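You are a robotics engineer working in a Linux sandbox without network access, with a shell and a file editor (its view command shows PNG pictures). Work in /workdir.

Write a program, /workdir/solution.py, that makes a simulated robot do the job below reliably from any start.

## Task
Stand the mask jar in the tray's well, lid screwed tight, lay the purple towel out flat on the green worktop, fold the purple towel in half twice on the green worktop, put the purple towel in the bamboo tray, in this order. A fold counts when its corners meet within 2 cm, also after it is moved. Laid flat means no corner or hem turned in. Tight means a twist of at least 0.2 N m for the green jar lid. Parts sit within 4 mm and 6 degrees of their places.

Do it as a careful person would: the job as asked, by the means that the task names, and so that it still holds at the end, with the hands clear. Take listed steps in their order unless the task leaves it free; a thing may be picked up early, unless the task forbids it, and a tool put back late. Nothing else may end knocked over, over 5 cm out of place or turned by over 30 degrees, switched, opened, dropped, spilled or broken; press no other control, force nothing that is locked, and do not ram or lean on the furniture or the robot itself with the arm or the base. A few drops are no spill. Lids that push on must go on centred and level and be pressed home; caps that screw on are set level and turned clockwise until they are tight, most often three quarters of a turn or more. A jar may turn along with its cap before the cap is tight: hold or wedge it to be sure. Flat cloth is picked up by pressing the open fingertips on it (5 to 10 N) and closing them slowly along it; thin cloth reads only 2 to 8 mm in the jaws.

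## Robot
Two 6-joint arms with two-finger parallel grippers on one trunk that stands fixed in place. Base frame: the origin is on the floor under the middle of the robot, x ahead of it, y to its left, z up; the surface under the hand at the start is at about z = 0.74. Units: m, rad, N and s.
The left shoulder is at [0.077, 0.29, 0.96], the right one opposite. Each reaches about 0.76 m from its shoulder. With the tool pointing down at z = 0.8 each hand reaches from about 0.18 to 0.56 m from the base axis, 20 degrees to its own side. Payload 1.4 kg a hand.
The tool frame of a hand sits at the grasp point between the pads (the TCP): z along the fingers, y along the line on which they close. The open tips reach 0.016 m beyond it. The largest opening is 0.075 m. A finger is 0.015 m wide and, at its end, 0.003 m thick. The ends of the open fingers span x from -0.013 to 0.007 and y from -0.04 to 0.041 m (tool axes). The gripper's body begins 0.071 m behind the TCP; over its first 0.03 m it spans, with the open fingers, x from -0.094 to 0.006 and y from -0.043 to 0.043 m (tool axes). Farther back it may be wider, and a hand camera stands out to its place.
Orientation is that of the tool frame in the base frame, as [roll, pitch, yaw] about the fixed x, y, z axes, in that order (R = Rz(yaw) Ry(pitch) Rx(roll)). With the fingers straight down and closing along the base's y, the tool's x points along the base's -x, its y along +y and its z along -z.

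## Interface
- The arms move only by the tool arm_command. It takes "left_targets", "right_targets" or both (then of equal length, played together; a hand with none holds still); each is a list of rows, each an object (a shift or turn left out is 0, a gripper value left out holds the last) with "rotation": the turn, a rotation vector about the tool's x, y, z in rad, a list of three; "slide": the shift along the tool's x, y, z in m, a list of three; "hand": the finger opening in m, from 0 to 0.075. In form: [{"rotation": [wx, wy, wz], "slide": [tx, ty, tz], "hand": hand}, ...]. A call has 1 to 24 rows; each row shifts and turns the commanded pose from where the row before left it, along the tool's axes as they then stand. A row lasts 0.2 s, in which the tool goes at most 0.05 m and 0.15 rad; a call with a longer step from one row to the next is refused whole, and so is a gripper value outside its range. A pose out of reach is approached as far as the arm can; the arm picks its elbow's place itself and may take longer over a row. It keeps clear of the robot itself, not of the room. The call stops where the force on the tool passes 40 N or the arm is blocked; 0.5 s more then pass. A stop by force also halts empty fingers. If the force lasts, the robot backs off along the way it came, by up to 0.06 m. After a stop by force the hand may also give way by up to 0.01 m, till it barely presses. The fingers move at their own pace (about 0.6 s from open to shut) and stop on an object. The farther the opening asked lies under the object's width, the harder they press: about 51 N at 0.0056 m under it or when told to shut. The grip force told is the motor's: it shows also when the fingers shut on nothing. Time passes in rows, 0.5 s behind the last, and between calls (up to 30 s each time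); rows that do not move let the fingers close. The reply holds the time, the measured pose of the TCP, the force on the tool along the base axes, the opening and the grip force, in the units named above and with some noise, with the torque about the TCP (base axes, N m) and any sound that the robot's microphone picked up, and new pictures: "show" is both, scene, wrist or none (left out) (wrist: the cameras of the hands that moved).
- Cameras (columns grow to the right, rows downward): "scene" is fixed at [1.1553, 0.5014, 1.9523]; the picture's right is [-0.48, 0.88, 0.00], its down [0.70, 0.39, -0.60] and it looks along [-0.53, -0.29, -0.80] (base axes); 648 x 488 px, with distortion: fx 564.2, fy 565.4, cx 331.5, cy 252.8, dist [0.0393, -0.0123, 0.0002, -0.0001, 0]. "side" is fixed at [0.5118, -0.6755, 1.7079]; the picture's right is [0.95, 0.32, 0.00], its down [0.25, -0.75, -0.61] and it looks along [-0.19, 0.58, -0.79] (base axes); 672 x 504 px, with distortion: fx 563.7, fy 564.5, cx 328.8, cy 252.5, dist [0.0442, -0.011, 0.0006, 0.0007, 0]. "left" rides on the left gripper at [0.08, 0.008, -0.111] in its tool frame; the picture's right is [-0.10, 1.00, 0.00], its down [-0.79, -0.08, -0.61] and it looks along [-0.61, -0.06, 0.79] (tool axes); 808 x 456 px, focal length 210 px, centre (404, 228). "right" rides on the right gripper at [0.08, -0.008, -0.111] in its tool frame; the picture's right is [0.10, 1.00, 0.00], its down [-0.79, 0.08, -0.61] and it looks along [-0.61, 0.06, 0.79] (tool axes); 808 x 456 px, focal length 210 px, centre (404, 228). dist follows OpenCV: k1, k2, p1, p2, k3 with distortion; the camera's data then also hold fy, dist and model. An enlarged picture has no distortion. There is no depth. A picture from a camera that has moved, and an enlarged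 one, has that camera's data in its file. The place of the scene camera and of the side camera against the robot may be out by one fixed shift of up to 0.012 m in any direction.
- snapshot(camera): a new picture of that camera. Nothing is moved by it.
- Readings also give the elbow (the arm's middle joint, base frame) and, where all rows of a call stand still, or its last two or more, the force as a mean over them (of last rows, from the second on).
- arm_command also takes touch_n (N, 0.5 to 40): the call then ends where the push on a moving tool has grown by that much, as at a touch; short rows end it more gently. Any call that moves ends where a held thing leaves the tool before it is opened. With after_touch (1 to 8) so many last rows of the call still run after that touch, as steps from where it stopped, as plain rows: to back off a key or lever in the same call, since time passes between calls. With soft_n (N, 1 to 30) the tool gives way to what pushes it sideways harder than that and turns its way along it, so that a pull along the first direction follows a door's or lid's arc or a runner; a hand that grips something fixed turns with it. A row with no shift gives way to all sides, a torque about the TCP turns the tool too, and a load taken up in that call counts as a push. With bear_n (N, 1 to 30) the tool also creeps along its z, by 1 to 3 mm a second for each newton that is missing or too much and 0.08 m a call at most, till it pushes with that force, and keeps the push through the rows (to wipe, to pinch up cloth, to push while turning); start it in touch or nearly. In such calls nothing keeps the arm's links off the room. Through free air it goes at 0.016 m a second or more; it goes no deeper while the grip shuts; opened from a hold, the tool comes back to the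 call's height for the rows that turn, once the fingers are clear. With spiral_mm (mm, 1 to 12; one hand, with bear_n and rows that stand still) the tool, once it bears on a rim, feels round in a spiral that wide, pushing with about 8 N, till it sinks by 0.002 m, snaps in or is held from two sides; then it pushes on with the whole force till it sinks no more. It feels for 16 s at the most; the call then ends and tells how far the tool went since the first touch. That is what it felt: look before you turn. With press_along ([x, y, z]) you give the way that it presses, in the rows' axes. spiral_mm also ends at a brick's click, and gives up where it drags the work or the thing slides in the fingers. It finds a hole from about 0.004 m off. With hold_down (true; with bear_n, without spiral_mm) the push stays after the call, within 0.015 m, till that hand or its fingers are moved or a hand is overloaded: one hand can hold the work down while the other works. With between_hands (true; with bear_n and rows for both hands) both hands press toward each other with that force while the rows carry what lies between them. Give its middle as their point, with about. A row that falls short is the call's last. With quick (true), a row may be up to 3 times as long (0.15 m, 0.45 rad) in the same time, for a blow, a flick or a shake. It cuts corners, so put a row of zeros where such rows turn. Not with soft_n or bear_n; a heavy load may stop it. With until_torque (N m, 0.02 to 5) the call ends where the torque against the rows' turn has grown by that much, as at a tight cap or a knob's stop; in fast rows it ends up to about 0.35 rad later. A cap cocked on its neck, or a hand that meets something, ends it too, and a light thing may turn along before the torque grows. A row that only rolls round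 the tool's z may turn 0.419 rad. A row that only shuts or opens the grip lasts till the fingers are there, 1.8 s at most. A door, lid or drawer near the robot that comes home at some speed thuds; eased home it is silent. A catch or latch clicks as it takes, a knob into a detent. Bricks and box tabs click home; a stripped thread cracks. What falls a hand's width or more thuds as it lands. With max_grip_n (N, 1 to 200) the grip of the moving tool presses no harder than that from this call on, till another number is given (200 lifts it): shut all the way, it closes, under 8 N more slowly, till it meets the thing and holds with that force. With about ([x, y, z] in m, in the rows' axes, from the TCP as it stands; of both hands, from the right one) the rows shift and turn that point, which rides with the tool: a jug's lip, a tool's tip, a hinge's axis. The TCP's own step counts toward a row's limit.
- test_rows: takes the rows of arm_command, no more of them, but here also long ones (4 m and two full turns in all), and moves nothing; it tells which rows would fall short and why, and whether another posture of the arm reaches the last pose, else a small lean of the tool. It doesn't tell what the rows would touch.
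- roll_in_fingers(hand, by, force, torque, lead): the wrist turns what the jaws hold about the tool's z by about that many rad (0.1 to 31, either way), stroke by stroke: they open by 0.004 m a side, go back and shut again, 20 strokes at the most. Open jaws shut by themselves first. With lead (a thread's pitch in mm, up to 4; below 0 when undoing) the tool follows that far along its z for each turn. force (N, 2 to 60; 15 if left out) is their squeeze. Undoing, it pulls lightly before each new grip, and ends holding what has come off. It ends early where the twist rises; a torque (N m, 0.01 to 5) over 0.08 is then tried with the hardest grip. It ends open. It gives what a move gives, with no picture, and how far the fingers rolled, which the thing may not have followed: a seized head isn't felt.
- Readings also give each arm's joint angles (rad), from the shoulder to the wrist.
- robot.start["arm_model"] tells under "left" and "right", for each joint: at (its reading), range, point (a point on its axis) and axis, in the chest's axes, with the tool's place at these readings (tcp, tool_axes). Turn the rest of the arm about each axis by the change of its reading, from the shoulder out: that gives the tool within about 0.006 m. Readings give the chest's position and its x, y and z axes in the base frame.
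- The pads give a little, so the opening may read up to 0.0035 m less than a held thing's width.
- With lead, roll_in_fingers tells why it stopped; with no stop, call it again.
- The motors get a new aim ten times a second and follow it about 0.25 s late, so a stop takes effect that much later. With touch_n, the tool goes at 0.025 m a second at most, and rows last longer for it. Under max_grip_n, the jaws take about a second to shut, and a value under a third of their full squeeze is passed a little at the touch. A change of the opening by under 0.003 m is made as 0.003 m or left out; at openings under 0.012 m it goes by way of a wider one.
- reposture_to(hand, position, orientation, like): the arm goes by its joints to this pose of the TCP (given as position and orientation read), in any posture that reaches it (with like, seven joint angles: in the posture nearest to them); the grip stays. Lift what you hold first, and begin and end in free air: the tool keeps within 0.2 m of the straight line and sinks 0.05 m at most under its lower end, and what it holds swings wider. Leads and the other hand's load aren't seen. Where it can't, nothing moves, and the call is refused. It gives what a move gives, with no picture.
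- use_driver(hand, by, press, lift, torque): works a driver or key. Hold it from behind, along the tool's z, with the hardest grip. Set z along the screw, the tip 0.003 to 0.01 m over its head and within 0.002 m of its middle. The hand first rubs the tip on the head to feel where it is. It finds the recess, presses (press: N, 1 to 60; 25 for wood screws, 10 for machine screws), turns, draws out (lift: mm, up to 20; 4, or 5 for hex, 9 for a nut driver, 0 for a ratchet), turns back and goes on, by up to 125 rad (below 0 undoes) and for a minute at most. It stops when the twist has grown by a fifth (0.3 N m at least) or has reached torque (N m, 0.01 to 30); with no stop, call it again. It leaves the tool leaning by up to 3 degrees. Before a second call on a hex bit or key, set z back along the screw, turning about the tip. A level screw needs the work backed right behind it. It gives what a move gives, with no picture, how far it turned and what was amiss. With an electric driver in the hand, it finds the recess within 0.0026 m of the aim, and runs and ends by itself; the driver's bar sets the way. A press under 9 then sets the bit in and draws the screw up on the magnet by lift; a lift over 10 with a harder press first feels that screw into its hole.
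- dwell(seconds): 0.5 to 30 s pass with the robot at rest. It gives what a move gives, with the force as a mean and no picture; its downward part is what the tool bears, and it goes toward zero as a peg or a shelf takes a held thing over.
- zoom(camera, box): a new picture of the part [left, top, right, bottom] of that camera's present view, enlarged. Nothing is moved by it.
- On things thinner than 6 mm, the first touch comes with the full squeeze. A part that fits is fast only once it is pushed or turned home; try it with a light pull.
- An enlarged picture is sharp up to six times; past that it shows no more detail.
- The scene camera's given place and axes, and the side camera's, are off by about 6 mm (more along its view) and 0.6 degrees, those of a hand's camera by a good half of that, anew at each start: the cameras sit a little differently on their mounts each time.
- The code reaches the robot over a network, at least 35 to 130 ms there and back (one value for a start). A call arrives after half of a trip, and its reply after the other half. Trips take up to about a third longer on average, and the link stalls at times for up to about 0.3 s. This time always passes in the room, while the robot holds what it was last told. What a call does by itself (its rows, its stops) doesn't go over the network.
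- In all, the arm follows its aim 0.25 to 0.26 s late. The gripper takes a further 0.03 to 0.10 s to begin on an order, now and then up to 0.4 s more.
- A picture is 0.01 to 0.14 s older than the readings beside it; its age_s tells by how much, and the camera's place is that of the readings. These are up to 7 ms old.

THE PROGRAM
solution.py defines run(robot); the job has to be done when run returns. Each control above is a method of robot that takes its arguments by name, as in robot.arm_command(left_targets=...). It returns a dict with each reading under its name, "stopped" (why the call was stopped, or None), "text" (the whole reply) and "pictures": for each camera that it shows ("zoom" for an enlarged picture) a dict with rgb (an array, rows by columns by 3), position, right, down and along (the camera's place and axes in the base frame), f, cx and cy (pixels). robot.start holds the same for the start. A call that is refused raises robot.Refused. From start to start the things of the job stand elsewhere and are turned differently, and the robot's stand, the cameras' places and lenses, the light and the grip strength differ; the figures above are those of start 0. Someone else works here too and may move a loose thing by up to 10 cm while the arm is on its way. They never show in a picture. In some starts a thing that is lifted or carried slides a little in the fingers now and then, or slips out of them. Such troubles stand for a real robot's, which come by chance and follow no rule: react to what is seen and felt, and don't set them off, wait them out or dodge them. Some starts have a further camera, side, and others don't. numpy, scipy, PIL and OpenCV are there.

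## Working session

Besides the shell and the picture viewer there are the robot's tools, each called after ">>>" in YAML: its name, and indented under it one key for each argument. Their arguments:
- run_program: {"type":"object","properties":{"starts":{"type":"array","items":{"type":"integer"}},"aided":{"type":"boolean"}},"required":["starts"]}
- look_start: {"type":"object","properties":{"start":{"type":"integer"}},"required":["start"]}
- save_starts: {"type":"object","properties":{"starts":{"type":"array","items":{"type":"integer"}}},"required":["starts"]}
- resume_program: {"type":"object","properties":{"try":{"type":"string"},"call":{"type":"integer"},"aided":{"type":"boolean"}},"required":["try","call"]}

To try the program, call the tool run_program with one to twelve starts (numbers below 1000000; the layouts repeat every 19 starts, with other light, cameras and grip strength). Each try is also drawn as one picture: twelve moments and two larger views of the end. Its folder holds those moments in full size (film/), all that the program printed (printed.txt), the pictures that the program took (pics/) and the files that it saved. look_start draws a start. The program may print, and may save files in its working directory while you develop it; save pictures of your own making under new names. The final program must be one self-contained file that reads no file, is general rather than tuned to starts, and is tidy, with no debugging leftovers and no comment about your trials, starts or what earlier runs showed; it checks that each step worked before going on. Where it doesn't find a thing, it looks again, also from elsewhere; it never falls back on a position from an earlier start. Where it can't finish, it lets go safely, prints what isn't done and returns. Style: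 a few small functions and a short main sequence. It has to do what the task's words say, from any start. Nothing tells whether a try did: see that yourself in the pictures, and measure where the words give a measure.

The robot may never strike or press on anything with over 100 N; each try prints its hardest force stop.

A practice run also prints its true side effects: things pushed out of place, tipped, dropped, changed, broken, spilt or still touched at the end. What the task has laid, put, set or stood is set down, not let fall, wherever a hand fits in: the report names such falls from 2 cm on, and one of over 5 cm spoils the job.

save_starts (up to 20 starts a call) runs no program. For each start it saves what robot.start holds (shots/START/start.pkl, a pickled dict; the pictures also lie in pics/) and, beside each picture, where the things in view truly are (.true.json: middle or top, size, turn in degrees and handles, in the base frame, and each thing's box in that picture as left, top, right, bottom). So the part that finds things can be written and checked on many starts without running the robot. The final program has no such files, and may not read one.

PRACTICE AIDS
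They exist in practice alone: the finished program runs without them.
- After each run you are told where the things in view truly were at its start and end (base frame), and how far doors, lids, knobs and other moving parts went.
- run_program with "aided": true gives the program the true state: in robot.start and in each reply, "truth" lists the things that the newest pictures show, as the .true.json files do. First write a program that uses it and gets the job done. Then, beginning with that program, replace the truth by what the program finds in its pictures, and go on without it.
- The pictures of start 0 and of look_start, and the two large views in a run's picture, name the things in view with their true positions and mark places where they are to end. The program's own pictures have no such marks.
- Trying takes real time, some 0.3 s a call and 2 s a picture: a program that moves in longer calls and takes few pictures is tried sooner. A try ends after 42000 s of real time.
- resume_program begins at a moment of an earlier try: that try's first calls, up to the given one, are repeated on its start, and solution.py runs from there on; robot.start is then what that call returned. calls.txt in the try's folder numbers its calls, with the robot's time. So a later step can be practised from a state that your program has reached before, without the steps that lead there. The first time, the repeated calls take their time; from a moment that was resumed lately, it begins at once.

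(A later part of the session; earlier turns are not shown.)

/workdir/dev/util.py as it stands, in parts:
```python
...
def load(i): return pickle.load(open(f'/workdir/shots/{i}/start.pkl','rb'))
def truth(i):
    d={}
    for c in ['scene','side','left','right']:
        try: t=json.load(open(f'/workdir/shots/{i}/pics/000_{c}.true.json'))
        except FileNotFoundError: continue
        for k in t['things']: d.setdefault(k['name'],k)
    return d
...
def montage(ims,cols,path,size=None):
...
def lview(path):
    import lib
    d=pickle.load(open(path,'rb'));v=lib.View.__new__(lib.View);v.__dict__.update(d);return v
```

View /workdir/pics/m.png

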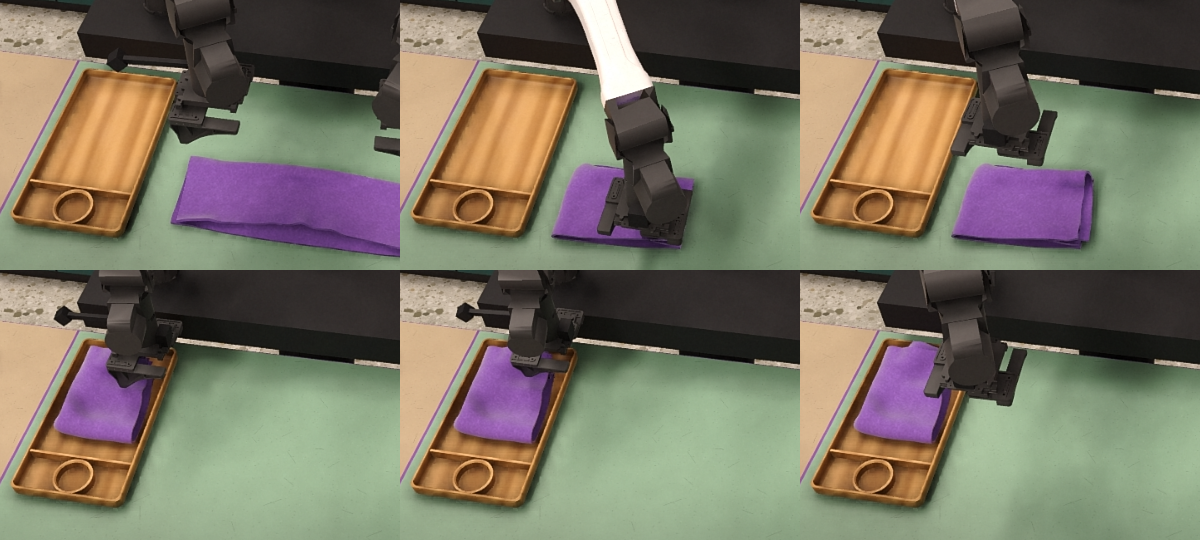

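```bash
cd /workdir/dev
for f in 5 6 7 8; do echo "--- exp$f"; cat exp$f.py | cut -c1-200; done | head -120; python3 - <<'E'
from util import *
for i in range(19):
    t=truth(i);f=lambda k:(np.array(t[k]['centre'][:2])*1e3).round().astype(int).tolist() if k in t else None
    c=np.array(t['purple towel']['corners'])[:,:2]*1e3
    print(i,'jar',f('mask jar'),'lid',f('green jar lid'),'towel',c.min(0).astype(int),c.max(0).astype(int),'tray',f('bamboo tray'))
E
```

```text
--- exp5
def box(c,r,h): return np.array([[c[0]+i*r,c[1]+j*r,TOP+k*h] for i in(-1,1) for j in(-1,1) for k in(0,1)])
def run(robot):
    b=begin(robot,'/workdir/runs/005_start13/state_31.pkl');L,R=b.arms
    jar=true_of(b,'mask jar');lid=true_of(b,'green jar lid')
    def tr():
        T=b.robot.truth;say('      lid',T['green jar lid']['centre'],T['green jar lid']['yaw'],T['green jar lid']['tilt'],'jar',T['mask jar']['centre'],T['mask jar']['yaw'],T['mask jar']['tilt'])
    off=(lid-L.pose[0])@L.pose[1];say('lid in hand',off*1e3)
    yaw=1.3
    def tcp(h,yaw): R=facing(yaw);return at(jar,h)-R@(off*[1,1,0]),R
    b.go(L,tcp(.072,yaw),rest=2,show='wrist');tell(b,L);tr()
    p=tcp(.072,yaw);b.go(L,(2*p[0]-L.pose[0],p[1]),rest=2,show='wrist');tell(b,L);tr()
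    b.send({L:[{}]*12},bear_n=8,show='wrist');tell(b,L,'bear');tr()
    for k in range(7):
        b.send({L:[{'rotation':[0,0,.1]}]*4+[{}]*2},bear_n=15,about=(off*[1,1,0]).tolist(),show='wrist');tell(b,L,'turn');tr()
    keep('a',look(b,L,box(jar,.045,.06)))
    for rep in range(2):
        b.grip([L],OPEN);tell(b,L);z=L.pose[0][2]-TOP
        jar=true_of(b,'mask jar');off=np.zeros(3)
        b.go(L,tcp(z+.03,heading(-L.pose[1][:,0])),tcp(z+.03,0),tcp(z+.03,1.3),tcp(.056,1.3),rest=2,show='wrist');tell(b,L);tr()
        b.grip([L],0);tell(b,L)
        save_state(b)
        for k in range(7):
            b.send({L:[{'rotation':[0,0,.1]}]*4+[{}]*2},bear_n=25,show='wrist');tell(b,L,'turn');tr()
--- exp6
def run(robot):
    b=begin(robot,'/workdir/runs/005_start13/state_8.pkl');L,R=b.arms
    P=np.array([.40,.25]);F=facing()
    b.go(L,(at(P,.12),F),(at(P,.03),F),rest=2);tell(b,L,'above')
    say(b.robot.test_rows(left_targets=[{'slide':[0,0,-.01]}])['text'])
    for d in (.02,.016,.012,.008,.004,0,.004,.008,.012,.016,.02,.03):
        b.go(L,(at(P,d),F),rest=2,step=.005);tell(b,L,f'cmd {d}')
    b.send({L:[{}]*15},bear_n=12);tell(b,L,'bear');say(b.reply['text'])
    say(b.robot.test_rows(left_targets=[{'slide':[0,0,-.01]}])['text'])
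    b.take(b.robot.dwell(seconds=1));tell(b,L,'dwell')
    b.send({L:[{}]*3});tell(b,L,'still')
    b.go(L,(at(P,.05),F),rest=2);tell(b,L,'cmd 50')
    j=L.solve(at(P,.05),F);pl,ax=L.chain(j)[:2]
    b.take(b.robot.reposture_to(hand='left',position=pl.tolist(),orientation=Rotation.from_matrix(ax).as_euler('xyz').tolist()));tell(b,L,'repost');L.aim=(pl,ax)
    b.go(L,(at(P,.03),F),rest=2);tell(b,L,'cmd 30')
    b.go(L,(at(P,.01),F),rest=2,step=.005);tell(b,L,'cmd 10')
    for g in (.06,.04,.02,0):
        b.send({L:[{'hand':g},{},{}]});tell(b,L,f'g {g}')
    b.go(L,(at(P,.03),F),rest=2,show='wrist');tell(b,L,'cmd 30')
    for d in (.024,.02,.016,.012,.008):
        b.go(L,(at(P,d),F),rest=2,step=.005);tell(b,L,f'cmd {d}')
    b.go(L,(at(P,.05),F),rest=2,hand=OPEN);tell(b,L,'cmd 50')
--- exp7
def run(robot):
    b=begin(robot,'/workdir/runs/005_start13/state_8.pkl');L,R=b.arms
    c=towel(b);m=true_of(b,'purple towel')
    b.move({L:[(at([.3,.3],.25),facing())],R:[(at(m+[.04,-.02,0],.2),facing(.3))]},rest=2)
    keep('t1',look(b,R,box(m,.13,.05)))
    # corner 1 by right, corner 2 by left
    g=[]
    for k in(1,2):
        out=unit(c[k,:2]-m[:2]);g.append(c[k,:2]-.025*out)
    yR,yL=0.7,-0.7
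    b.move({R:[(at(g[0],.1),facing(yR-1.2))],L:[(at(g[1],.1),facing(yL+1.2))]},rest=2,hand=.04)
    keep('t2',look(b,R,box(c[1],.06,.02)));keep('t3',look(b,L,box(c[2],.06,.02)))
    b.move({R:[(at(g[0],.03),facing(yR-1.2)),(at(g[0],.004),facing(yR-1.2))],L:[(at(g[1],.03),facing(yL+1.2)),(at(g[1],.004),facing(yL+1.2))]},rest=2,step=.015);tell(b,R);tell(b,L)
    keep('t4',look(b,R,box(c[1],.06,.02)));keep('t5',look(b,L,box(c[2],.06,.02)))
    b.send({a:[{'hand':h} for h in(.032,.024,.016,.008,0)]+[{}] for a in b.arms});tell(b,R);tell(b,L)
    keep('t6',look(b,R,box(c[1],.06,.02)));keep('t7',look(b,L,box(c[2],.06,.02)));towel(b)
    b.move({R:[(at(g[0],.1),facing(yR-1.2))],L:[(at(g[1],.1),facing(yL+1.2))]},rest=2,show='both');tell(b,R);tell(b,L);towel(b)
    keep('t8',look(b,R));shot(b,'s1')
    save_state(b)
--- exp8
def run(robot):
    b=begin(robot,'/workdir/runs/008_start13/state_29.pkl');L,R=b.arms
    shot(b,'s0');c=towel(b);m=true_of(b,'purple towel')
    out=toward(-.75);g=c[1,:2]-.032*out
    pinch0(b,{R:(g,facing(-.75))},opening=.04);towel(b)
    keep('t1',look(b,R,box(c[1],.06,.02)))
    b.go(R,(at(g,.1),facing(-.75)),rest=2,show='both');tell(b,R);towel(b)
    save_state(b)
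    for w,h in((.22,.2),(.24,.28),(.26,.28),(.28,.28)):
        b.move({L:[(at([.42,w/2],h),facing(.3,.3))],R:[(at([.42,-w/2],h),facing(-.3,.3))]},rest=3,show='both');tell(b,L);tell(b,R);towel(b);shot(b,f's{w}')
    keep('t2',look(b,R))
    save_state(b)
0 jar [412, 370] lid [506, 371] towel [255 -31] [474 204] tray [337, -348]
1 jar [620, 358] lid [433, 340] towel [447 -20] [675 163] tray [487, -298]
2 jar [554, 383] lid [461, 219] towel [238  11] [454 182] tray [337, -348]
3 jar [559, 282] lid [297, 427] towel [427  15] [628 201] tray [437, -298]
4 jar [332, 252] lid [660, 279] towel [474 -50] [712 166] tray [437, -348]
5 jar [366, 229] lid [389, 393] towel [ 326 -104] [521  93] tray [337, -348]
6 jar [444, 321] lid [365, 188] towel [322 -70] [537 146] tray [337, -348]
7 jar [315, 230] lid [519, 296] towel [462 -64] [690 147] tray [437, -348]
8 jar [354, 429] lid [437, 304] towel [309  -8] [519 210] tray [387, -298]
9 jar [371, 307] lid [294, 88] towel [322 -78] [527  97] tray [387, -397]
10 jar [444, 243] lid [353, 292] towel [336 -83] [562 147] tray [437, -348]
11 jar [498, 170] lid [252, 165] towel [292 -17] [524 164] tray [337, -397]
12 jar [484, 354] lid [190, 397] towel [262  53] [499 210] tray [337, -298]
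13 jar [328, 376] lid [495, 354] towel [270 -91] [461 109] tray [337, -348]
14 jar [506, 336] lid [432, 227] towel [360 -39] [602 131] tray [437, -348]
15 jar [674, 350] lid [506, 318] towel [396 -90] [633 137] tray [437, -298]
16 jar [365, 344] lid [238, 479] towel [326 102] [520 309] tray [337, -248]
17 jar [545, 267] lid [253, 324] towel [329  44] [533 218] tray [337, -298]
18 jar [497, 258] lid [583, 413] towel [362  -4] [575 231] tray [337, -298]
```

```bash
cd /workdir/dev && ls ../runs/005_start13/*.view ../runs/006_start13/*.view 2>/dev/null | xargs -n1 basename | tr '\n' ' '; python3 - <<'E'
from util import *
import glob
fs=sorted(glob.glob('/workdir/runs/005_start13/*.view'))
ims=[lview(f).rgb[::-1,::-1] for f in fs]
print([f.split('/')[-1] for f in fs])
montage(ims[:6],3,'/workdir/pics/m.png',(485,274))
s=load(13);print(np.round(s['arm_model']['right']['range'],2).tolist())
E
```

```text
jar1.view jar2.view lid1.view lid2.view lid3.view well1.view well2.view a.view ['jar1.view', 'jar2.view', 'lid1.view', 'lid2.view', 'lid3.view', 'well1.view', 'well2.view']
[[-2.58, 3.02], [-1.54, 2.06], [0.0, 0.0], [0.03, 3.05], [-1.54, 1.54], [0.03, 3.11], [-2.06, 2.06]]
```

View /workdir/pics/m.png

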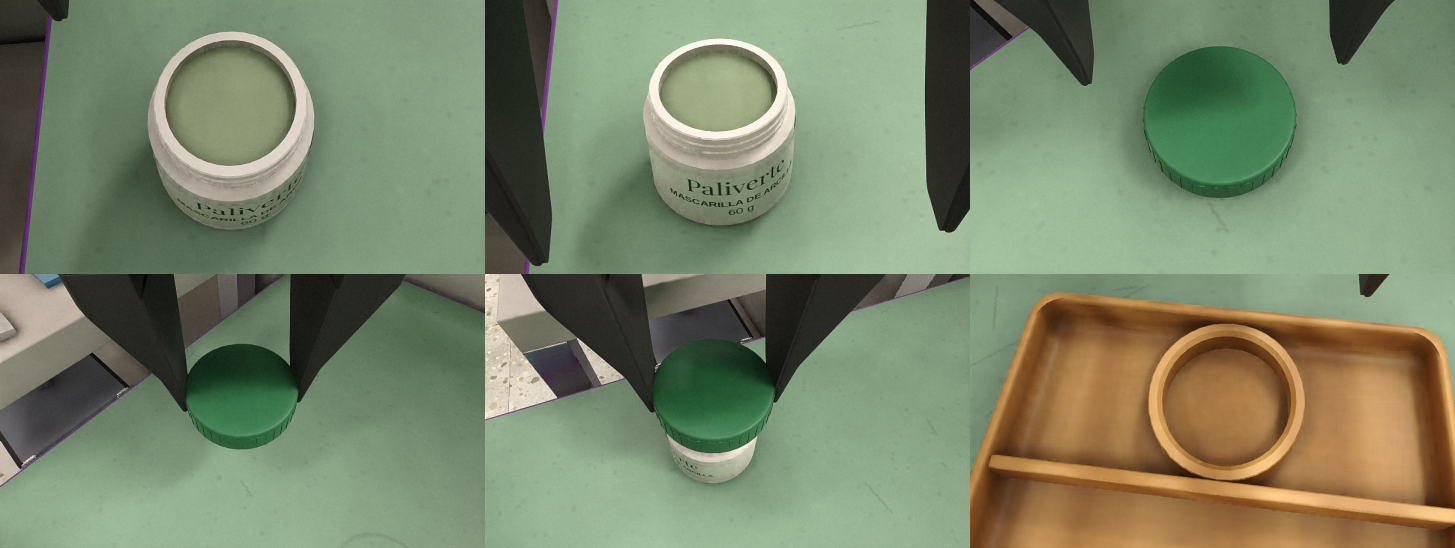

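```bash
cd /workdir/dev; ls; cat parts/a_motion.py
```

```text
ba.py
build.py
cal1.py
cal2.py
cal3.py
col.py
exp1.py
exp10.py
exp11.py
exp12.py
exp13.py
exp14.py
exp15.py
exp16.py
exp17.py
exp18.py
exp19.py
exp2.py
exp20.py
exp21.py
exp22.py
exp23.py
exp24.py
exp25.py
exp26.py
exp27.py
exp28.py
exp3.py
exp30.py
exp31.py
exp32.py
exp33.py
exp34.py
exp35.py
exp36.py
exp37.py
exp38.py
exp39.py
exp4.py
exp40.py
exp41.py
exp5.py
exp6.py
exp7.py
exp8.py
exp9.py
fit1.py
fit2.py
fit3.py
free_ba.py
harness.py
kin.py
lib.py
mc.py
mv.py
mz.py
ov.py
parts
r2.py
r3.py
reach.py
sd.sh
tcal.py
tik.py
tips.py
util.py
v1.py
v2.py
v3.py
"""Close the mask jar and stand it in the tray's well; spread the towel, fold it twice and lay it in the tray."""
import cv2
import numpy as np
from scipy import ndimage
from scipy.optimize import least_squares
from scipy.spatial.transform import Rotation

TOP = 0.74                      # height of the worktop
TIP = 0.016                     # how far the fingertips reach beyond the TCP
OPEN = 0.075
JOINTS = [0, 1, 3, 4, 5, 6]     # the readings that belong to real joints
STRAIGHTEST = 0.55              # the least elbow reading that is used
UP = np.array([0.0, 0.0, 1.0])


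class Failed(Exception):
    """A step could not be done."""


# ---------------------------------------------------------------- geometry

def turn(vector):
    return cv2.Rodrigues(np.asarray(vector, float))[0]


def turn_between(first, second):
    return Rotation.from_matrix(second @ first.T).as_rotvec()


def facing(yaw=0.0, pitch=0.0, roll=0.0):
    """Fingers down, the camera looking toward yaw; pitch swings the fingertips that way."""
    return turn([0, 0, yaw]) @ turn([0, -pitch, 0]) @ turn([roll, 0, 0]) @ np.diag([-1.0, 1.0, -1.0])


def at(point, height):
    """The place that lies by height over the worktop at a point of it."""
    return np.array([point[0], point[1], TOP + height])


def norm(vector):
    return np.linalg.norm(vector, axis=-1)


def unit(vector):
    return vector / np.maximum(norm(vector), 1e-9)[..., None]


def heading(vector):
    return np.arctan2(vector[1], vector[0])


def toward(angle):
    return np.array([np.cos(angle), np.sin(angle)])


def wrap(angle):
    return (angle + np.pi) % (2 * np.pi) - np.pi


def square_up(matrix):
    u, _, v = np.linalg.svd(matrix)
    return u @ v


# ---------------------------------------------------------------- arms

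class Arm:
    """One arm's kinematics, with the errors of its readings: joint zeros, base place and tilt, camera mount."""

    def __init__(self, side, start):
        model = start["arm_model"][side]
        chest = np.array(start["chest position"])
        self.side, self.sign = side, 1 if side == "left" else -1
        self.zero = np.array(model["at"])[JOINTS]
        self.limits = np.array(model["range"])[JOINTS]
        self.points = np.array(model["point"])[JOINTS] + chest
        self.axes = unit(np.array(model["axis"])[JOINTS])
        self.tool = np.array(model["tcp"]) + chest, square_up(np.array(model["tool_axes"]).T)
        self.errors = np.zeros(17)
        self.read(start)
        self.aim = self.measured

    def read(self, reply):
        self.reply = reply
        self.joints = np.array(reply[self.side + "_joint angles"])[JOINTS]
        self.measured = (np.array(reply[self.side + "_position"]),
                         Rotation.from_euler("xyz", reply[self.side + "_orientation"]).as_matrix())
        self.gap = reply[self.side + "_finger_gap"]

    def chain(self, joints):
        axes, shift, points, ways = np.eye(3), np.zeros(3), [], []
        for point, axis, angle in zip(self.points, self.axes, joints - self.zero):
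            points.append(axes @ point + shift)
            ways.append(axes @ axis)
            step = turn(axis * angle)
            shift, axes = shift + axes @ (point - step @ point), axes @ step
        return axes @ self.tool[0] + shift, axes @ self.tool[1], np.array(points), np.array(ways)

    def corrected(self, joints, place, axes, errors, mount=False):
        """Where a frame that rides on the hand truly is, given where it was read."""
        read, true = self.chain(joints), self.chain(joints + errors[:6])
        place, axes = read[1].T @ (place - read[0]), read[1].T @ axes
        if mount:
            place, axes = place + errors[11:14], turn(errors[14:17]) @ axes
        tilt = turn([*errors[9:11], 0])
        place = true[0] + true[1] @ place - self.points[0]
        return self.points[0] + errors[6:9] + tilt @ place, tilt @ true[1] @ axes

    @property
    def pose(self):
        return self.corrected(self.joints, *self.measured, self.errors)

    def solve(self, place, axes):
        """The joint readings at which the tool truly has this pose, or None where it is out of reach."""
        tilt = turn([*self.errors[9:11], 0])
        place, axes = self.points[0] + tilt.T @ (place - self.points[0] - self.errors[6:9]), tilt.T @ axes
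        wrist = place - 0.044 * axes[:, 0] - 0.186 * axes[:, 2] - self.points[0]
        swing = heading(wrist)
        x, y, z = (turn([0, 0, -swing]) @ axes).T
        joints = np.array([-self.sign * swing, 0.5, 1.5, 1.0 - np.arctan2(z[0], -z[2]),
                           np.pi / 2 - self.sign * np.arcsin(z[1]), self.sign * np.arctan2(-x[1], y[1])])
        for _ in range(30):
            now, now_axes, points, ways = self.chain(joints)
            miss = np.r_[place - now, turn_between(now_axes, axes)]
            if norm(miss) < 1e-5:
                joints = joints - self.errors[:6]
                inside = (joints > self.limits[:, 0] + 0.04) & (joints < self.limits[:, 1] - 0.04)
                return joints if inside.all() and joints[2] > STRAIGHTEST else None
            slope = np.c_[np.cross(ways, now - points), ways].T
            step = np.linalg.solve(slope.T @ slope + 1e-6 * np.eye(6), slope.T @ miss)
            joints = joints + step * min(1.0, 0.4 / abs(step).max())
        return None

    def reaches(self, *poses):
        return all(self.solve(*pose) is not None for pose in poses)

    def lean(self, place, axes):
        """The axes with the fingertips swung outward no more than it takes to reach the place."""
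        across = np.cross(unit((place - self.points[0]) * [1, 1, 0]), UP)
        for angle in np.arange(0, 1.5, 0.04):
            if self.reaches((place, turn(angle * across) @ axes)):
                return turn(angle * across) @ axes
        raise Failed(f"the {self.side} hand can't reach {np.round(place, 2)}")

    def rows_to(self, poses):
        """The rows that lead the commanded pose through these true poses, and the pose at which they leave it."""
        rows, aim = [], self.aim
        for place, axes in poses:
            goal = self.chain(self.solve(place, self.lean(place, axes)))[:2]
            rows.append({"slide": (aim[1].T @ (goal[0] - aim[0])).tolist(),
                         "rotation": (aim[1].T @ turn_between(aim[1], goal[1])).tolist()})
            aim = goal
        return rows, aim

    @property
    def aimed(self):
        return self.corrected(self.joints, *self.aim, self.errors)

    def give(self, place, force):
        """How far below a surface the soft arm has to be aimed to press on it with this force."""
        return force * norm(np.array(place[:2]) - self.points[1, :2]) ** 2 / 60


def blend(first, second, share):
    return first[0] + share * (second[0] - first[0]), turn(share * turn_between(first[1], second[1])) @ first[1]


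def fill_in(paths, step):
    """The arms' paths with poses put between, so that they keep pace and no row is longer than step."""
    poses, last = {arm: [] for arm in paths}, {arm: arm.aimed for arm in paths}
    for goals in zip(*paths.values()):
        goals = dict(zip(paths, goals))
        count = max(max(norm(goal[0] - last[arm][0]), norm(turn_between(last[arm][1], goal[1])) * 0.27) / step
                    for arm, goal in goals.items())
        count = max(1, int(np.ceil(count)))
        for arm, goal in goals.items():
            poses[arm] += [blend(last[arm], goal, (i + 1) / count) for i in range(count)]
        last = goals
    return poses


class Body:
    """The robot, moved in true poses."""

    def __init__(self, robot):
        self.robot = robot
        self.left, self.right = self.arms = Arm("left", robot.start), Arm("right", robot.start)
        self.reply = robot.start

    def other(self, arm):
        return self.right if arm is self.left else self.left

    def take(self, reply):
        self.reply = reply
        for arm in self.arms:
            arm.read(reply)
        return reply

    def send(self, rows, **options):
        """Plays rows for one or both arms; gives why they were cut short, or None."""
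        for first in range(0, max(map(len, rows.values())), 24):
            targets = {arm.side + "_targets": part[first:first + 24] for arm, part in rows.items()}
            reply = self.take(self.robot.arm_command(**targets, **options))
            if reply["stopped"] or "approached as far as" in reply["text"]:
                for arm in rows:
                    arm.aim = arm.measured
                return reply["stopped"] or "out of reach"
        return None

    def move(self, paths, step=0.035, hand=None, rest=1, **options):
        """Takes the arms through their poses together. hand: an opening, or those at the start and the end."""
        for _ in range(6):
            plans = {arm: arm.rows_to(poses) for arm, poses in fill_in(paths, step).items()}
            if all(norm(row["slide"]) < 0.049 and norm(row["rotation"]) < 0.148 for rows, _ in plans.values() for row in rows):
                break
            step *= 0.8
        else:
            raise Failed("no smooth path was found")
        for arm, (rows, aim) in plans.items():
            arm.aim = aim
            if hand is not None:
                for row, opening in zip(rows, np.linspace(*np.broadcast_to(hand, 2), len(rows) + 1)[1:]):
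                    row["hand"] = float(opening)
        return self.send({arm: rows + [{}] * rest for arm, (rows, _) in plans.items()}, **options)

    def go(self, arm, *poses, **options):
        return self.move({arm: poses}, **options)

    def grip(self, arms, opening, force=200):
        return self.send({arm: [{"hand": opening}] for arm in arms}, max_grip_n=force)
```

```bash
cd /workdir/dev; cat parts/b_vision.py; cat build.py; cat sd.sh; cat mz.py; cat util.py
```

```text
# ---------------------------------------------------------------- pictures

HAND_OUTLINE = np.array([[-0.34, -0.21], [0.36, -0.21], [0.93, 0.36], [0.7, 0.9], [0.5, 1.2], [-0.5, 1.2],
                         [-0.75, 0.8], [-0.96, 0.34]])       # where a hand's camera sees its own gripper


def chroma(rgb, blur=0.8):
    """Log ratios of green to red and to blue: they hardly change with shade."""
    logs = np.log(cv2.GaussianBlur(rgb.astype(np.float32), (0, 0), blur) + 8)
    return logs[..., 1:2] - logs[..., 0::2]


def worktop_colour(pictures):
    """The commonest bright pale green, as chroma."""
    colours = np.concatenate([chroma(p["rgb"])[p["rgb"][..., 1] > 80][::5] for p in pictures])
    counts, reds, blues = np.histogram2d(*colours.T, bins=30, range=[[0.08, 0.38], [0.04, 0.28]])
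    red, blue = np.unravel_index(ndimage.gaussian_filter(counts, 1).argmax(), counts.shape)
    return np.median(colours[norm(colours - [reds[red], blues[blue]]) < 0.06], axis=0)


class View:
    """A picture with its camera's true pose."""

    def __init__(self, picture, colour, arm=None):
        self.rgb, self.arm = picture["rgb"], arm
        self.focal = np.array([picture["f"], picture.get("fy", picture["f"])])
        self.centre = np.array([picture["cx"], picture["cy"]]) - 0.5
        self.dist = picture.get("dist")
        self.given = (np.array(picture["position"], float),
                      square_up(np.c_[picture["right"], picture["down"], picture["along"]]))
        self.joints = arm.joints if arm else None
        self.place, self.axes = self.posed(arm.errors) if arm else self.given
        self.colour = colour

    def posed(self, errors):
        return self.arm.corrected(self.joints, *self.given, errors, mount=True)

    @property
    def tint(self):
        """Chroma against the worktop's."""
        return chroma(self.rgb) - self.colour

    def pixels(self, points):
        seen = (np.asarray(points, float) - self.place) @ self.axes
        flat = seen[..., :2] / np.maximum(seen[..., 2:], 1e-3)
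        if self.dist is not None:
            square = np.minimum((flat ** 2).sum(-1, keepdims=True), 1.5)
            flat = flat * (1 + self.dist[0] * square + self.dist[1] * square ** 2)
        return self.centre + self.focal * flat

    def rays(self, pixels):
        flat = bent = (np.asarray(pixels, float) - self.centre) / self.focal
        for _ in range(0 if self.dist is None else 4):
            square = (flat ** 2).sum(-1, keepdims=True)
            flat = bent / (1 + self.dist[0] * square + self.dist[1] * square ** 2)
        return np.concatenate([flat, np.ones_like(flat[..., :1])], -1) @ self.axes.T

    def ground(self, pixels, height=0.0):
        rays = self.rays(pixels)
        return self.place[:2] + rays[..., :2] * (TOP + height - self.place[2]) / rays[..., 2:]

    def beside_hand(self):
        mask = np.ones(self.rgb.shape[:2], np.uint8)
        if self.arm:
            cv2.fillPoly(mask, [np.round(self.centre + self.focal * HAND_OUTLINE).astype(np.int32)], 0)
        return mask

    def clear(self):
        """Where the picture shows something other than the black parts of the robot."""
        dark = cv2.GaussianBlur(self.rgb, (0, 0), 1).max(2) < 95
        dark &= norm(self.tint + self.colour) < 0.25
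        dark = cv2.morphologyEx(dark.astype(np.uint8), cv2.MORPH_OPEN, np.ones((3, 3)))
        return cv2.dilate(dark, np.ones((5, 5))) == 0


def sample(image, pixels, outside=0.0):
    return ndimage.map_coordinates(image.astype(np.float32), [pixels[..., 1], pixels[..., 0]], order=1, cval=outside)


class Grid:
    """A map of the worktop's plane as an array: rows along x, columns along y."""

    def __init__(self, low=(0.05, -0.65), high=(1.0, 0.7), cell=0.002):
        self.low, self.cell = np.array(low), cell
        self.shape = tuple(np.ceil((np.array(high) - low) / cell).astype(int))
        self.points = self.place(np.moveaxis(np.indices(self.shape), 0, -1))

    def place(self, index):
        return self.low + self.cell * np.asarray(index)

    def index(self, place):
        return (np.asarray(place)[..., :2] - self.low) / self.cell

    def read(self, image, places):
        return sample(image, self.index(places)[..., ::-1])

    def warp(self, view, image, height=0.0):
        pixels = view.pixels(np.dstack([self.points, np.full(self.shape, TOP + height)])).astype(np.float32)
        return cv2.remap(image.astype(np.float32), pixels, None, cv2.INTER_LINEAR)

    def share(self, views, test, height=0.0):
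        """For each cell, the share of the views that see it in which it passes the test, and their number."""
        passed, seen = np.zeros(self.shape), np.zeros(self.shape)
        for view in views:
            clear = view.clear()
            passed += self.warp(view, test(view) & clear, height)
            seen += self.warp(view, clear, height)
        return passed / np.maximum(seen, 0.5), seen


def is_worktop(view):
    return norm(view.tint) < 0.09


def largest(mask):
    labels, count = ndimage.label(mask)
    return labels == 1 + np.argmax(np.bincount(labels.ravel())[1:]) if count else mask


def steepest(image, points, normals, reach, width=2.0):
    """Along each normal, where the image rises most: that pixel, the rise, and the values before and after it."""
    steps = np.arange(-reach - width, reach + width + 0.01, 0.5)
    values = sample(image, points[:, None] + normals[:, None] * steps[:, None], np.nan)
    span = int(4 * width)
    rise = np.nan_to_num(values[:, span:] - values[:, :-span], nan=-1e3)
    best, rows = rise.argmax(1), np.arange(len(points))
    near = np.clip(best[:, None] + np.arange(-4, 5), 0, rise.shape[1] - 1)
    weight = np.maximum(rise[rows[:, None], near] - 0.6 * rise[rows, best, None], 1e-9)
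    offset = -reach + 0.5 * (weight * near).sum(1) / weight.sum(1)
    inside = (best > 0) & (best < rise.shape[1] - 1) & (rise.min(1) > -1e3)
    return points + normals * offset[:, None], np.where(inside, rise[rows, best], 0.0)


def pixel_normals(view, points, along, across):
    """The pixels of points on a line, and unit normals to it in the picture on the side of across."""
    pixels = view.pixels(points)
    normals = unit(view.pixels(points + 1e-3 * along) - pixels)[:, ::-1] * [1, -1]
    side = np.sign(((view.pixels(points + 1e-3 * across) - pixels) * normals).sum(1))
    return pixels, normals * side[:, None]


# ---------------------------------------------------------------- calibration

SURVEY = [((0.28, 0.28, 0.98), (0.0, 0.0, 0.0)), ((0.38, 0.15, 0.96), (-0.4, 0.0, 0.0)),
          ((0.46, 0.24, 0.92), (-0.9, 0.0, 0.0)), ((0.47, 0.32, 0.97), (-0.1, 0.2, 0.0)),
          ((0.38, 0.33, 0.95), (0.7, 0.0, 0.0)), ((0.36, 0.22, 0.93), (0.3, 0.35, 0.2)),
          ((0.30, 0.16, 0.93), (-0.1, 0.0, -0.25)), ((0.36, 0.25, 1.0), (-0.3, 0.0, 0.0))]
FINGERTIPS = np.array([[0.0042, -0.0395, 0.016], [0.0045, 0.0391, 0.016]])   # as the camera sees the open fingers' ends
ERROR_SIZES = np.r_[[0.007] * 3, [0.05] * 3, [0.015] * 3, [0.01] * 2, [0.005] * 3, [0.005] * 3]
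PLAY = np.r_[[0.0015] * 3, [0.0004] * 3]


class Worktop:
    """The worktop's rectangle: its turn, and how far its near, far, right and left edges lie from the origin."""

    def __init__(self, numbers):
        self.numbers = np.array(numbers, float)
        self.near, self.far, self.right, self.left = numbers[1:]
        self.axes = turn([0, 0, numbers[0]])

    def edge(self, which, shares):
        """Points along one edge, its direction, and the way inward."""
        across, along = (0, 1) if which < 2 else (1, 0)
        low, high = self.numbers[1 + 2 * along:3 + 2 * along]
        points = (self.numbers[1 + which] * self.axes[:, across] + TOP * UP
                  + np.outer(low + shares * (high - low), self.axes[:, along]))
        return points, self.axes[:, along], self.axes[:, across] * (-1) ** which

    def room(self, places):
        """How far places lie inside the edges."""
        local = np.asarray(places)[..., :2] @ self.axes[:2, :2]
        return np.minimum(local - [self.near, self.right], [self.far, self.left] - local).min(-1)


def rough_worktop(views):
    grid = Grid(cell=0.004)
    green = grid.share(views, is_worktop)[0] > 0.4
    green = largest(ndimage.binary_opening(green, iterations=2))
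    if green.sum() * grid.cell ** 2 < 0.2:
        raise Failed("the green worktop was not found")
    places = grid.points[green]
    angle = (np.radians(cv2.minAreaRect(places.astype(np.float32))[2]) + np.pi / 4) % (np.pi / 2) - np.pi / 4
    local = places @ turn([0, 0, angle])[:2, :2]
    return Worktop(np.r_[angle, np.percentile(local, [0.1, 99.9], axis=0).T.ravel()])


def worktop_edges(views, worktop, reach):
    """Rows of view, edge and the ray in the camera's axes, for the points at which the views show an edge."""
    found = []
    for number, view in enumerate(views):
        green = cv2.GaussianBlur(view.rgb.astype(np.float32) @ np.float32([-0.6, 1, -0.4]), (0, 0), 0.7)
        clear, plain = view.clear() & (view.beside_hand() > 0), is_worktop(view)
        for which in range(4):
            points, along, inward = worktop.edge(which, np.linspace(0.03, 0.97, 50))
            pixels, normals = pixel_normals(view, points, along, inward)
            pixels, rise = steepest(green, pixels, normals, reach)
            good = (rise > 10) & (sample(plain, pixels + 4 * normals) > 0.9) & (sample(clear, pixels - 3 * normals) > 0.9)
            rays = view.rays(pixels[good]) @ view.axes
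            found.append(np.c_[np.tile([number, which], (len(rays), 1)), rays])
    return np.concatenate(found)


def shared_features(views):
    """Rows of two views and the rays, in their cameras' axes, to a feature that both show."""
    sift, matcher = cv2.SIFT_create(700, contrastThreshold=0.015, enable_precise_upscale=True), cv2.BFMatcher()
    marks, rays, found = [], [], []
    for view in views:
        mask = view.beside_hand() & view.clear()
        keys, mark = sift.detectAndCompute(cv2.cvtColor(view.rgb, cv2.COLOR_RGB2GRAY), mask)
        marks.append(mark)
        rays.append(view.rays(np.reshape([key.pt for key in keys], (-1, 2))) @ view.axes)
    for i in range(len(views)):
        for j in range(i):
            if min(len(rays[i]), len(rays[j])) > 10:
                pairs = sorted((a.distance / (b.distance + 1e-6), a.queryIdx, a.trainIdx)
                               for a, b in matcher.knnMatch(marks[i], marks[j], k=2))
                found += [np.r_[i, j, rays[i][a], rays[j][b]] for ratio, a, b in pairs[:80] if ratio < 0.72]
    return np.array(found)


def seen_fingertips(views):
    """The rays, in the camera's axes, to the ends of the open fingers, which stay put while all else moves."""
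    image = np.median([view.rgb[185:245, 320:490].max(2) for view in views], axis=0).astype(np.float32)
    image = cv2.resize(image, None, fx=4, fy=4, interpolation=cv2.INTER_CUBIC)
    dark = image < (np.percentile(image, 3) + np.median(image)) / 2
    tips = []
    for first in (0, 340):
        rows, columns = np.nonzero(largest(dark[:, first:first + 340]))
        end = rows < rows.min() + 8
        tips.append([320 + (first + columns[end].mean() - 1.5) / 4, 185 + (rows.min() - 2) / 4])
    return (np.array(tips) - views[0].centre) / views[0].focal


def calibrate(arms, views):
    """Fits the arms' errors, so that all views agree on their features and on a level, square worktop."""
    pairs = shared_features(views)
    first, second = pairs[:, :2].astype(int).T
    owner = [arms.index(view.arm) for view in views]
    tips = [seen_fingertips([view for view in views if view.arm is arm]) for arm in arms]
    sizes = np.r_[ERROR_SIZES, ERROR_SIZES, np.ones(5), np.tile(PLAY, len(views))]
    focal, edges = views[0].focal[0], np.zeros((0, 5))

    def cameras(x):
        poses = [view.posed(x[17 * k:17 * k + 17]) for view, k in zip(views, owner)]
        return np.array([pose[0] for pose in poses]), np.array([pose[1] for pose in poses])

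    def tip_misses(x):
        misses = []
        for k, arm in enumerate(arms):
            view, errors = views[owner.index(k)], x[17 * k:17 * k + 17]
            tool, camera = arm.corrected(view.joints, *arm.chain(view.joints)[:2], errors), view.posed(errors)
            seen = (tool[0] + FINGERTIPS @ tool[1].T - camera[0]) @ camera[1]
            misses.append((seen[:, :2] / seen[:, 2:] - tips[k]).ravel() * focal)
        return np.concatenate(misses)

    def misses(x, places, axes):
        play = x[39:].reshape(-1, 6)
        places, axes = places + play[:, 3:], Rotation.from_rotvec(play[:, :3]).as_matrix() @ axes
        a, b = np.einsum("nij,nj->ni", axes[first], pairs[:, 2:5]), np.einsum("nij,nj->ni", axes[second], pairs[:, 5:])
        base = places[first] - places[second]
        across_a, across_b = np.cross(base, a), np.cross(base, b)
        features = (across_a * b).sum(1) / np.hypot(norm(across_a), norm(across_b) + 1e-9)
        number, which = edges[:, :2].astype(int).T
        lines = [Worktop(x[34:39]).edge(k, np.zeros(1)) for k in range(4)]
        point, along = np.array([line[0][0] for line in lines]), np.array([line[1] for line in lines])
        plane = np.einsum("nji,nj->ni", axes[number], np.cross(point[which] - places[number], along[which]))
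        return focal * np.r_[features, (plane * edges[:, 2:]).sum(1) / norm(plane[:, :2])]

    def adjust(x, scales):
        for scale in scales:
            posed, nudges = cameras(x), 1e-6 * np.eye(len(x))
            now, tip = misses(x, *posed), tip_misses(x)
            slope = np.stack([misses(x + d, *(cameras(x + d) if k < 34 else posed)) - now
                              for k, d in enumerate(nudges)], 1) / 1e-6
            tip_slope = np.stack([tip_misses(x + d) - tip if k < 34 else 0 * tip for k, d in enumerate(nudges)], 1) / 1e-6
            weight = 0.5 * scale ** 2 / (scale ** 2 + now ** 2) ** 2
            tip_weight = 4 / (1 + (tip / 10) ** 2)
            prior = np.where(sizes < 1, sizes ** -2, 0)
            x = x - np.linalg.solve((slope.T * weight) @ slope + (tip_slope.T * tip_weight) @ tip_slope + np.diag(prior + 10),
                                    slope.T @ (weight * now) + tip_slope.T @ (tip_weight * tip) + prior * x)
        for k, arm in enumerate(arms):
            arm.errors = x[17 * k:17 * k + 17]
        for view, play in zip(views, x[39:].reshape(-1, 6)):
            place, axes = view.posed(view.arm.errors)
            view.place, view.axes = place + play[3:], turn(play[:3]) @ axes
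        return x, now

    x, _ = adjust(np.zeros(len(sizes)), (25, 15, 8, 4, 2, 1, 1))
    x[34:39] = rough_worktop(views).numbers
    for reach, scales in ((14, (6, 3, 2)), (5, (1.5, 1, 0.7, 0.7))):
        edges = worktop_edges(views, Worktop(x[34:39]), reach)
        x, left = adjust(x, scales)
    if (abs(left[:len(pairs)]) < 1).sum() < 200 or (abs(left[len(pairs):]) < 1).sum() < 150:
        raise Failed("the hands' cameras could not be calibrated")
    return Worktop(x[34:39])


def survey(body):
    """Looks round with both hands, calibrates them, and gives the views."""
    replies = []
    for (x, y, z), (yaw, pitch, roll) in SURVEY:
        body.move({arm: [(np.array([x, arm.sign * y, z]), facing(arm.sign * yaw, pitch, arm.sign * roll))]
                   for arm in body.arms}, rest=2, hand=OPEN, show="wrist")
        replies.append(body.reply)
    views = []
    for arm in body.arms:
        arm.colour = worktop_colour([reply["pictures"][arm.side] for reply in replies])
        for reply in replies:
            arm.read(reply)
            views.append(View(reply["pictures"][arm.side], arm.colour, arm))
    body.worktop = calibrate(body.arms, views)
    return views


def look(body, arm, points=None):
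    """A new view of a hand's camera; with points, enlarged to the part that holds them."""
    if points is None:
        return View(body.robot.snapshot(camera=arm.side)["pictures"][arm.side], arm.colour, arm)
    whole = look(body, arm)
    pixels, size = whole.pixels(points), np.array(whole.rgb.shape[1::-1])
    half = np.clip((np.ptp(pixels, axis=0) / size).max(), 1 / 6, 1) * size / 2
    middle = np.clip((pixels.min(0) + pixels.max(0)) / 2, half, size - half)
    box = [int(round(edge)) for edge in (*(middle - half), *(middle + half))]
    return View(body.robot.zoom(camera=arm.side, box=box)["pictures"]["zoom"], arm.colour, arm)
import sys,glob
src=''.join(open(f).read() for f in sorted(glob.glob('/workdir/dev/parts/*.py')))
open('/workdir/dev/lib.py','w').write(src)
if len(sys.argv)>1:
    open('/workdir/solution.py','w').write(src+''.join(open('/workdir/dev/'+f).read() for f in sys.argv[1:] if f!='final'))
sed 's/Tq \[[^]]*\]//; s/ top [0-9.]*//; s/ {}//' /workdir/runs/$1/dev.txt | cut -c1-220
import sys
from util import *
run=sys.argv[1];cols=int(sys.argv[2]);l,t,r,b=map(int,sys.argv[3].split(','));ims=[]
for n in sys.argv[4:]:
    if n.endswith('.v'):
        i=pickle.load(open(f'/workdir/runs/{run}/{n}iew','rb'))['rgb'][::-1,::-1];H,W=i.shape[:2];w=int(H*(r-l)/(b-t));x=max(0,(W-w)//2)
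        ims.append(cv2.resize(i[:,x:x+w],(r-l,b-t),interpolation=cv2.INTER_AREA))
    else: ims.append(cv2.imread(f'/workdir/runs/{run}/{n}.png')[t:b,l:r,::-1])
montage(ims,cols,'/workdir/pics/m.png')
import json,pickle,numpy as np,cv2
def load(i): return pickle.load(open(f'/workdir/shots/{i}/start.pkl','rb'))
def truth(i):
    d={}
    for c in ['scene','side','left','right']:
        try: t=json.load(open(f'/workdir/shots/{i}/pics/000_{c}.true.json'))
        except FileNotFoundError: continue
        for k in t['things']: d.setdefault(k['name'],k)
    return d
def proj(p,X):
    X=np.atleast_2d(np.asarray(X,float))-np.asarray(p['position'])
    x=X@np.asarray(p['right']);y=X@np.asarray(p['down']);z=X@np.asarray(p['along'])
    x=x/z;y=y/z
    if 'dist' in p:
        k1,k2,p1,p2,k3=p['dist'];r=x*x+y*y;s=1+k1*r+k2*r*r+k3*r**3
        x,y=x*s+2*p1*x*y+p2*(r+2*x*x),y*s+p1*(r+2*y*y)+2*p2*x*y
    u=np.c_[p['cx']+p['f']*x,p['cy']+p.get('fy',p['f'])*y]
    u[z<0.01]=np.nan
    return u
def montage(ims,cols,path,size=None):
    if size: ims=[cv2.resize(i,size,interpolation=cv2.INTER_AREA) for i in ims]
    H=max(i.shape[0] for i in ims);W=max(i.shape[1] for i in ims)
    rows=(len(ims)+cols-1)//cols
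    m=np.zeros((H*rows,W*cols,3),np.uint8)
    for j,i in enumerate(ims):
        if i.ndim==2: i=np.dstack([i]*3)
        m[(j//cols)*H:(j//cols)*H+i.shape[0],(j%cols)*W:(j%cols)*W+i.shape[1]]=i
    cv2.imwrite(path,m[:,:,::-1])
def lview(path):
    import lib
    d=pickle.load(open(path,'rb'));v=lib.View.__new__(lib.View);v.__dict__.update(d);return v
```

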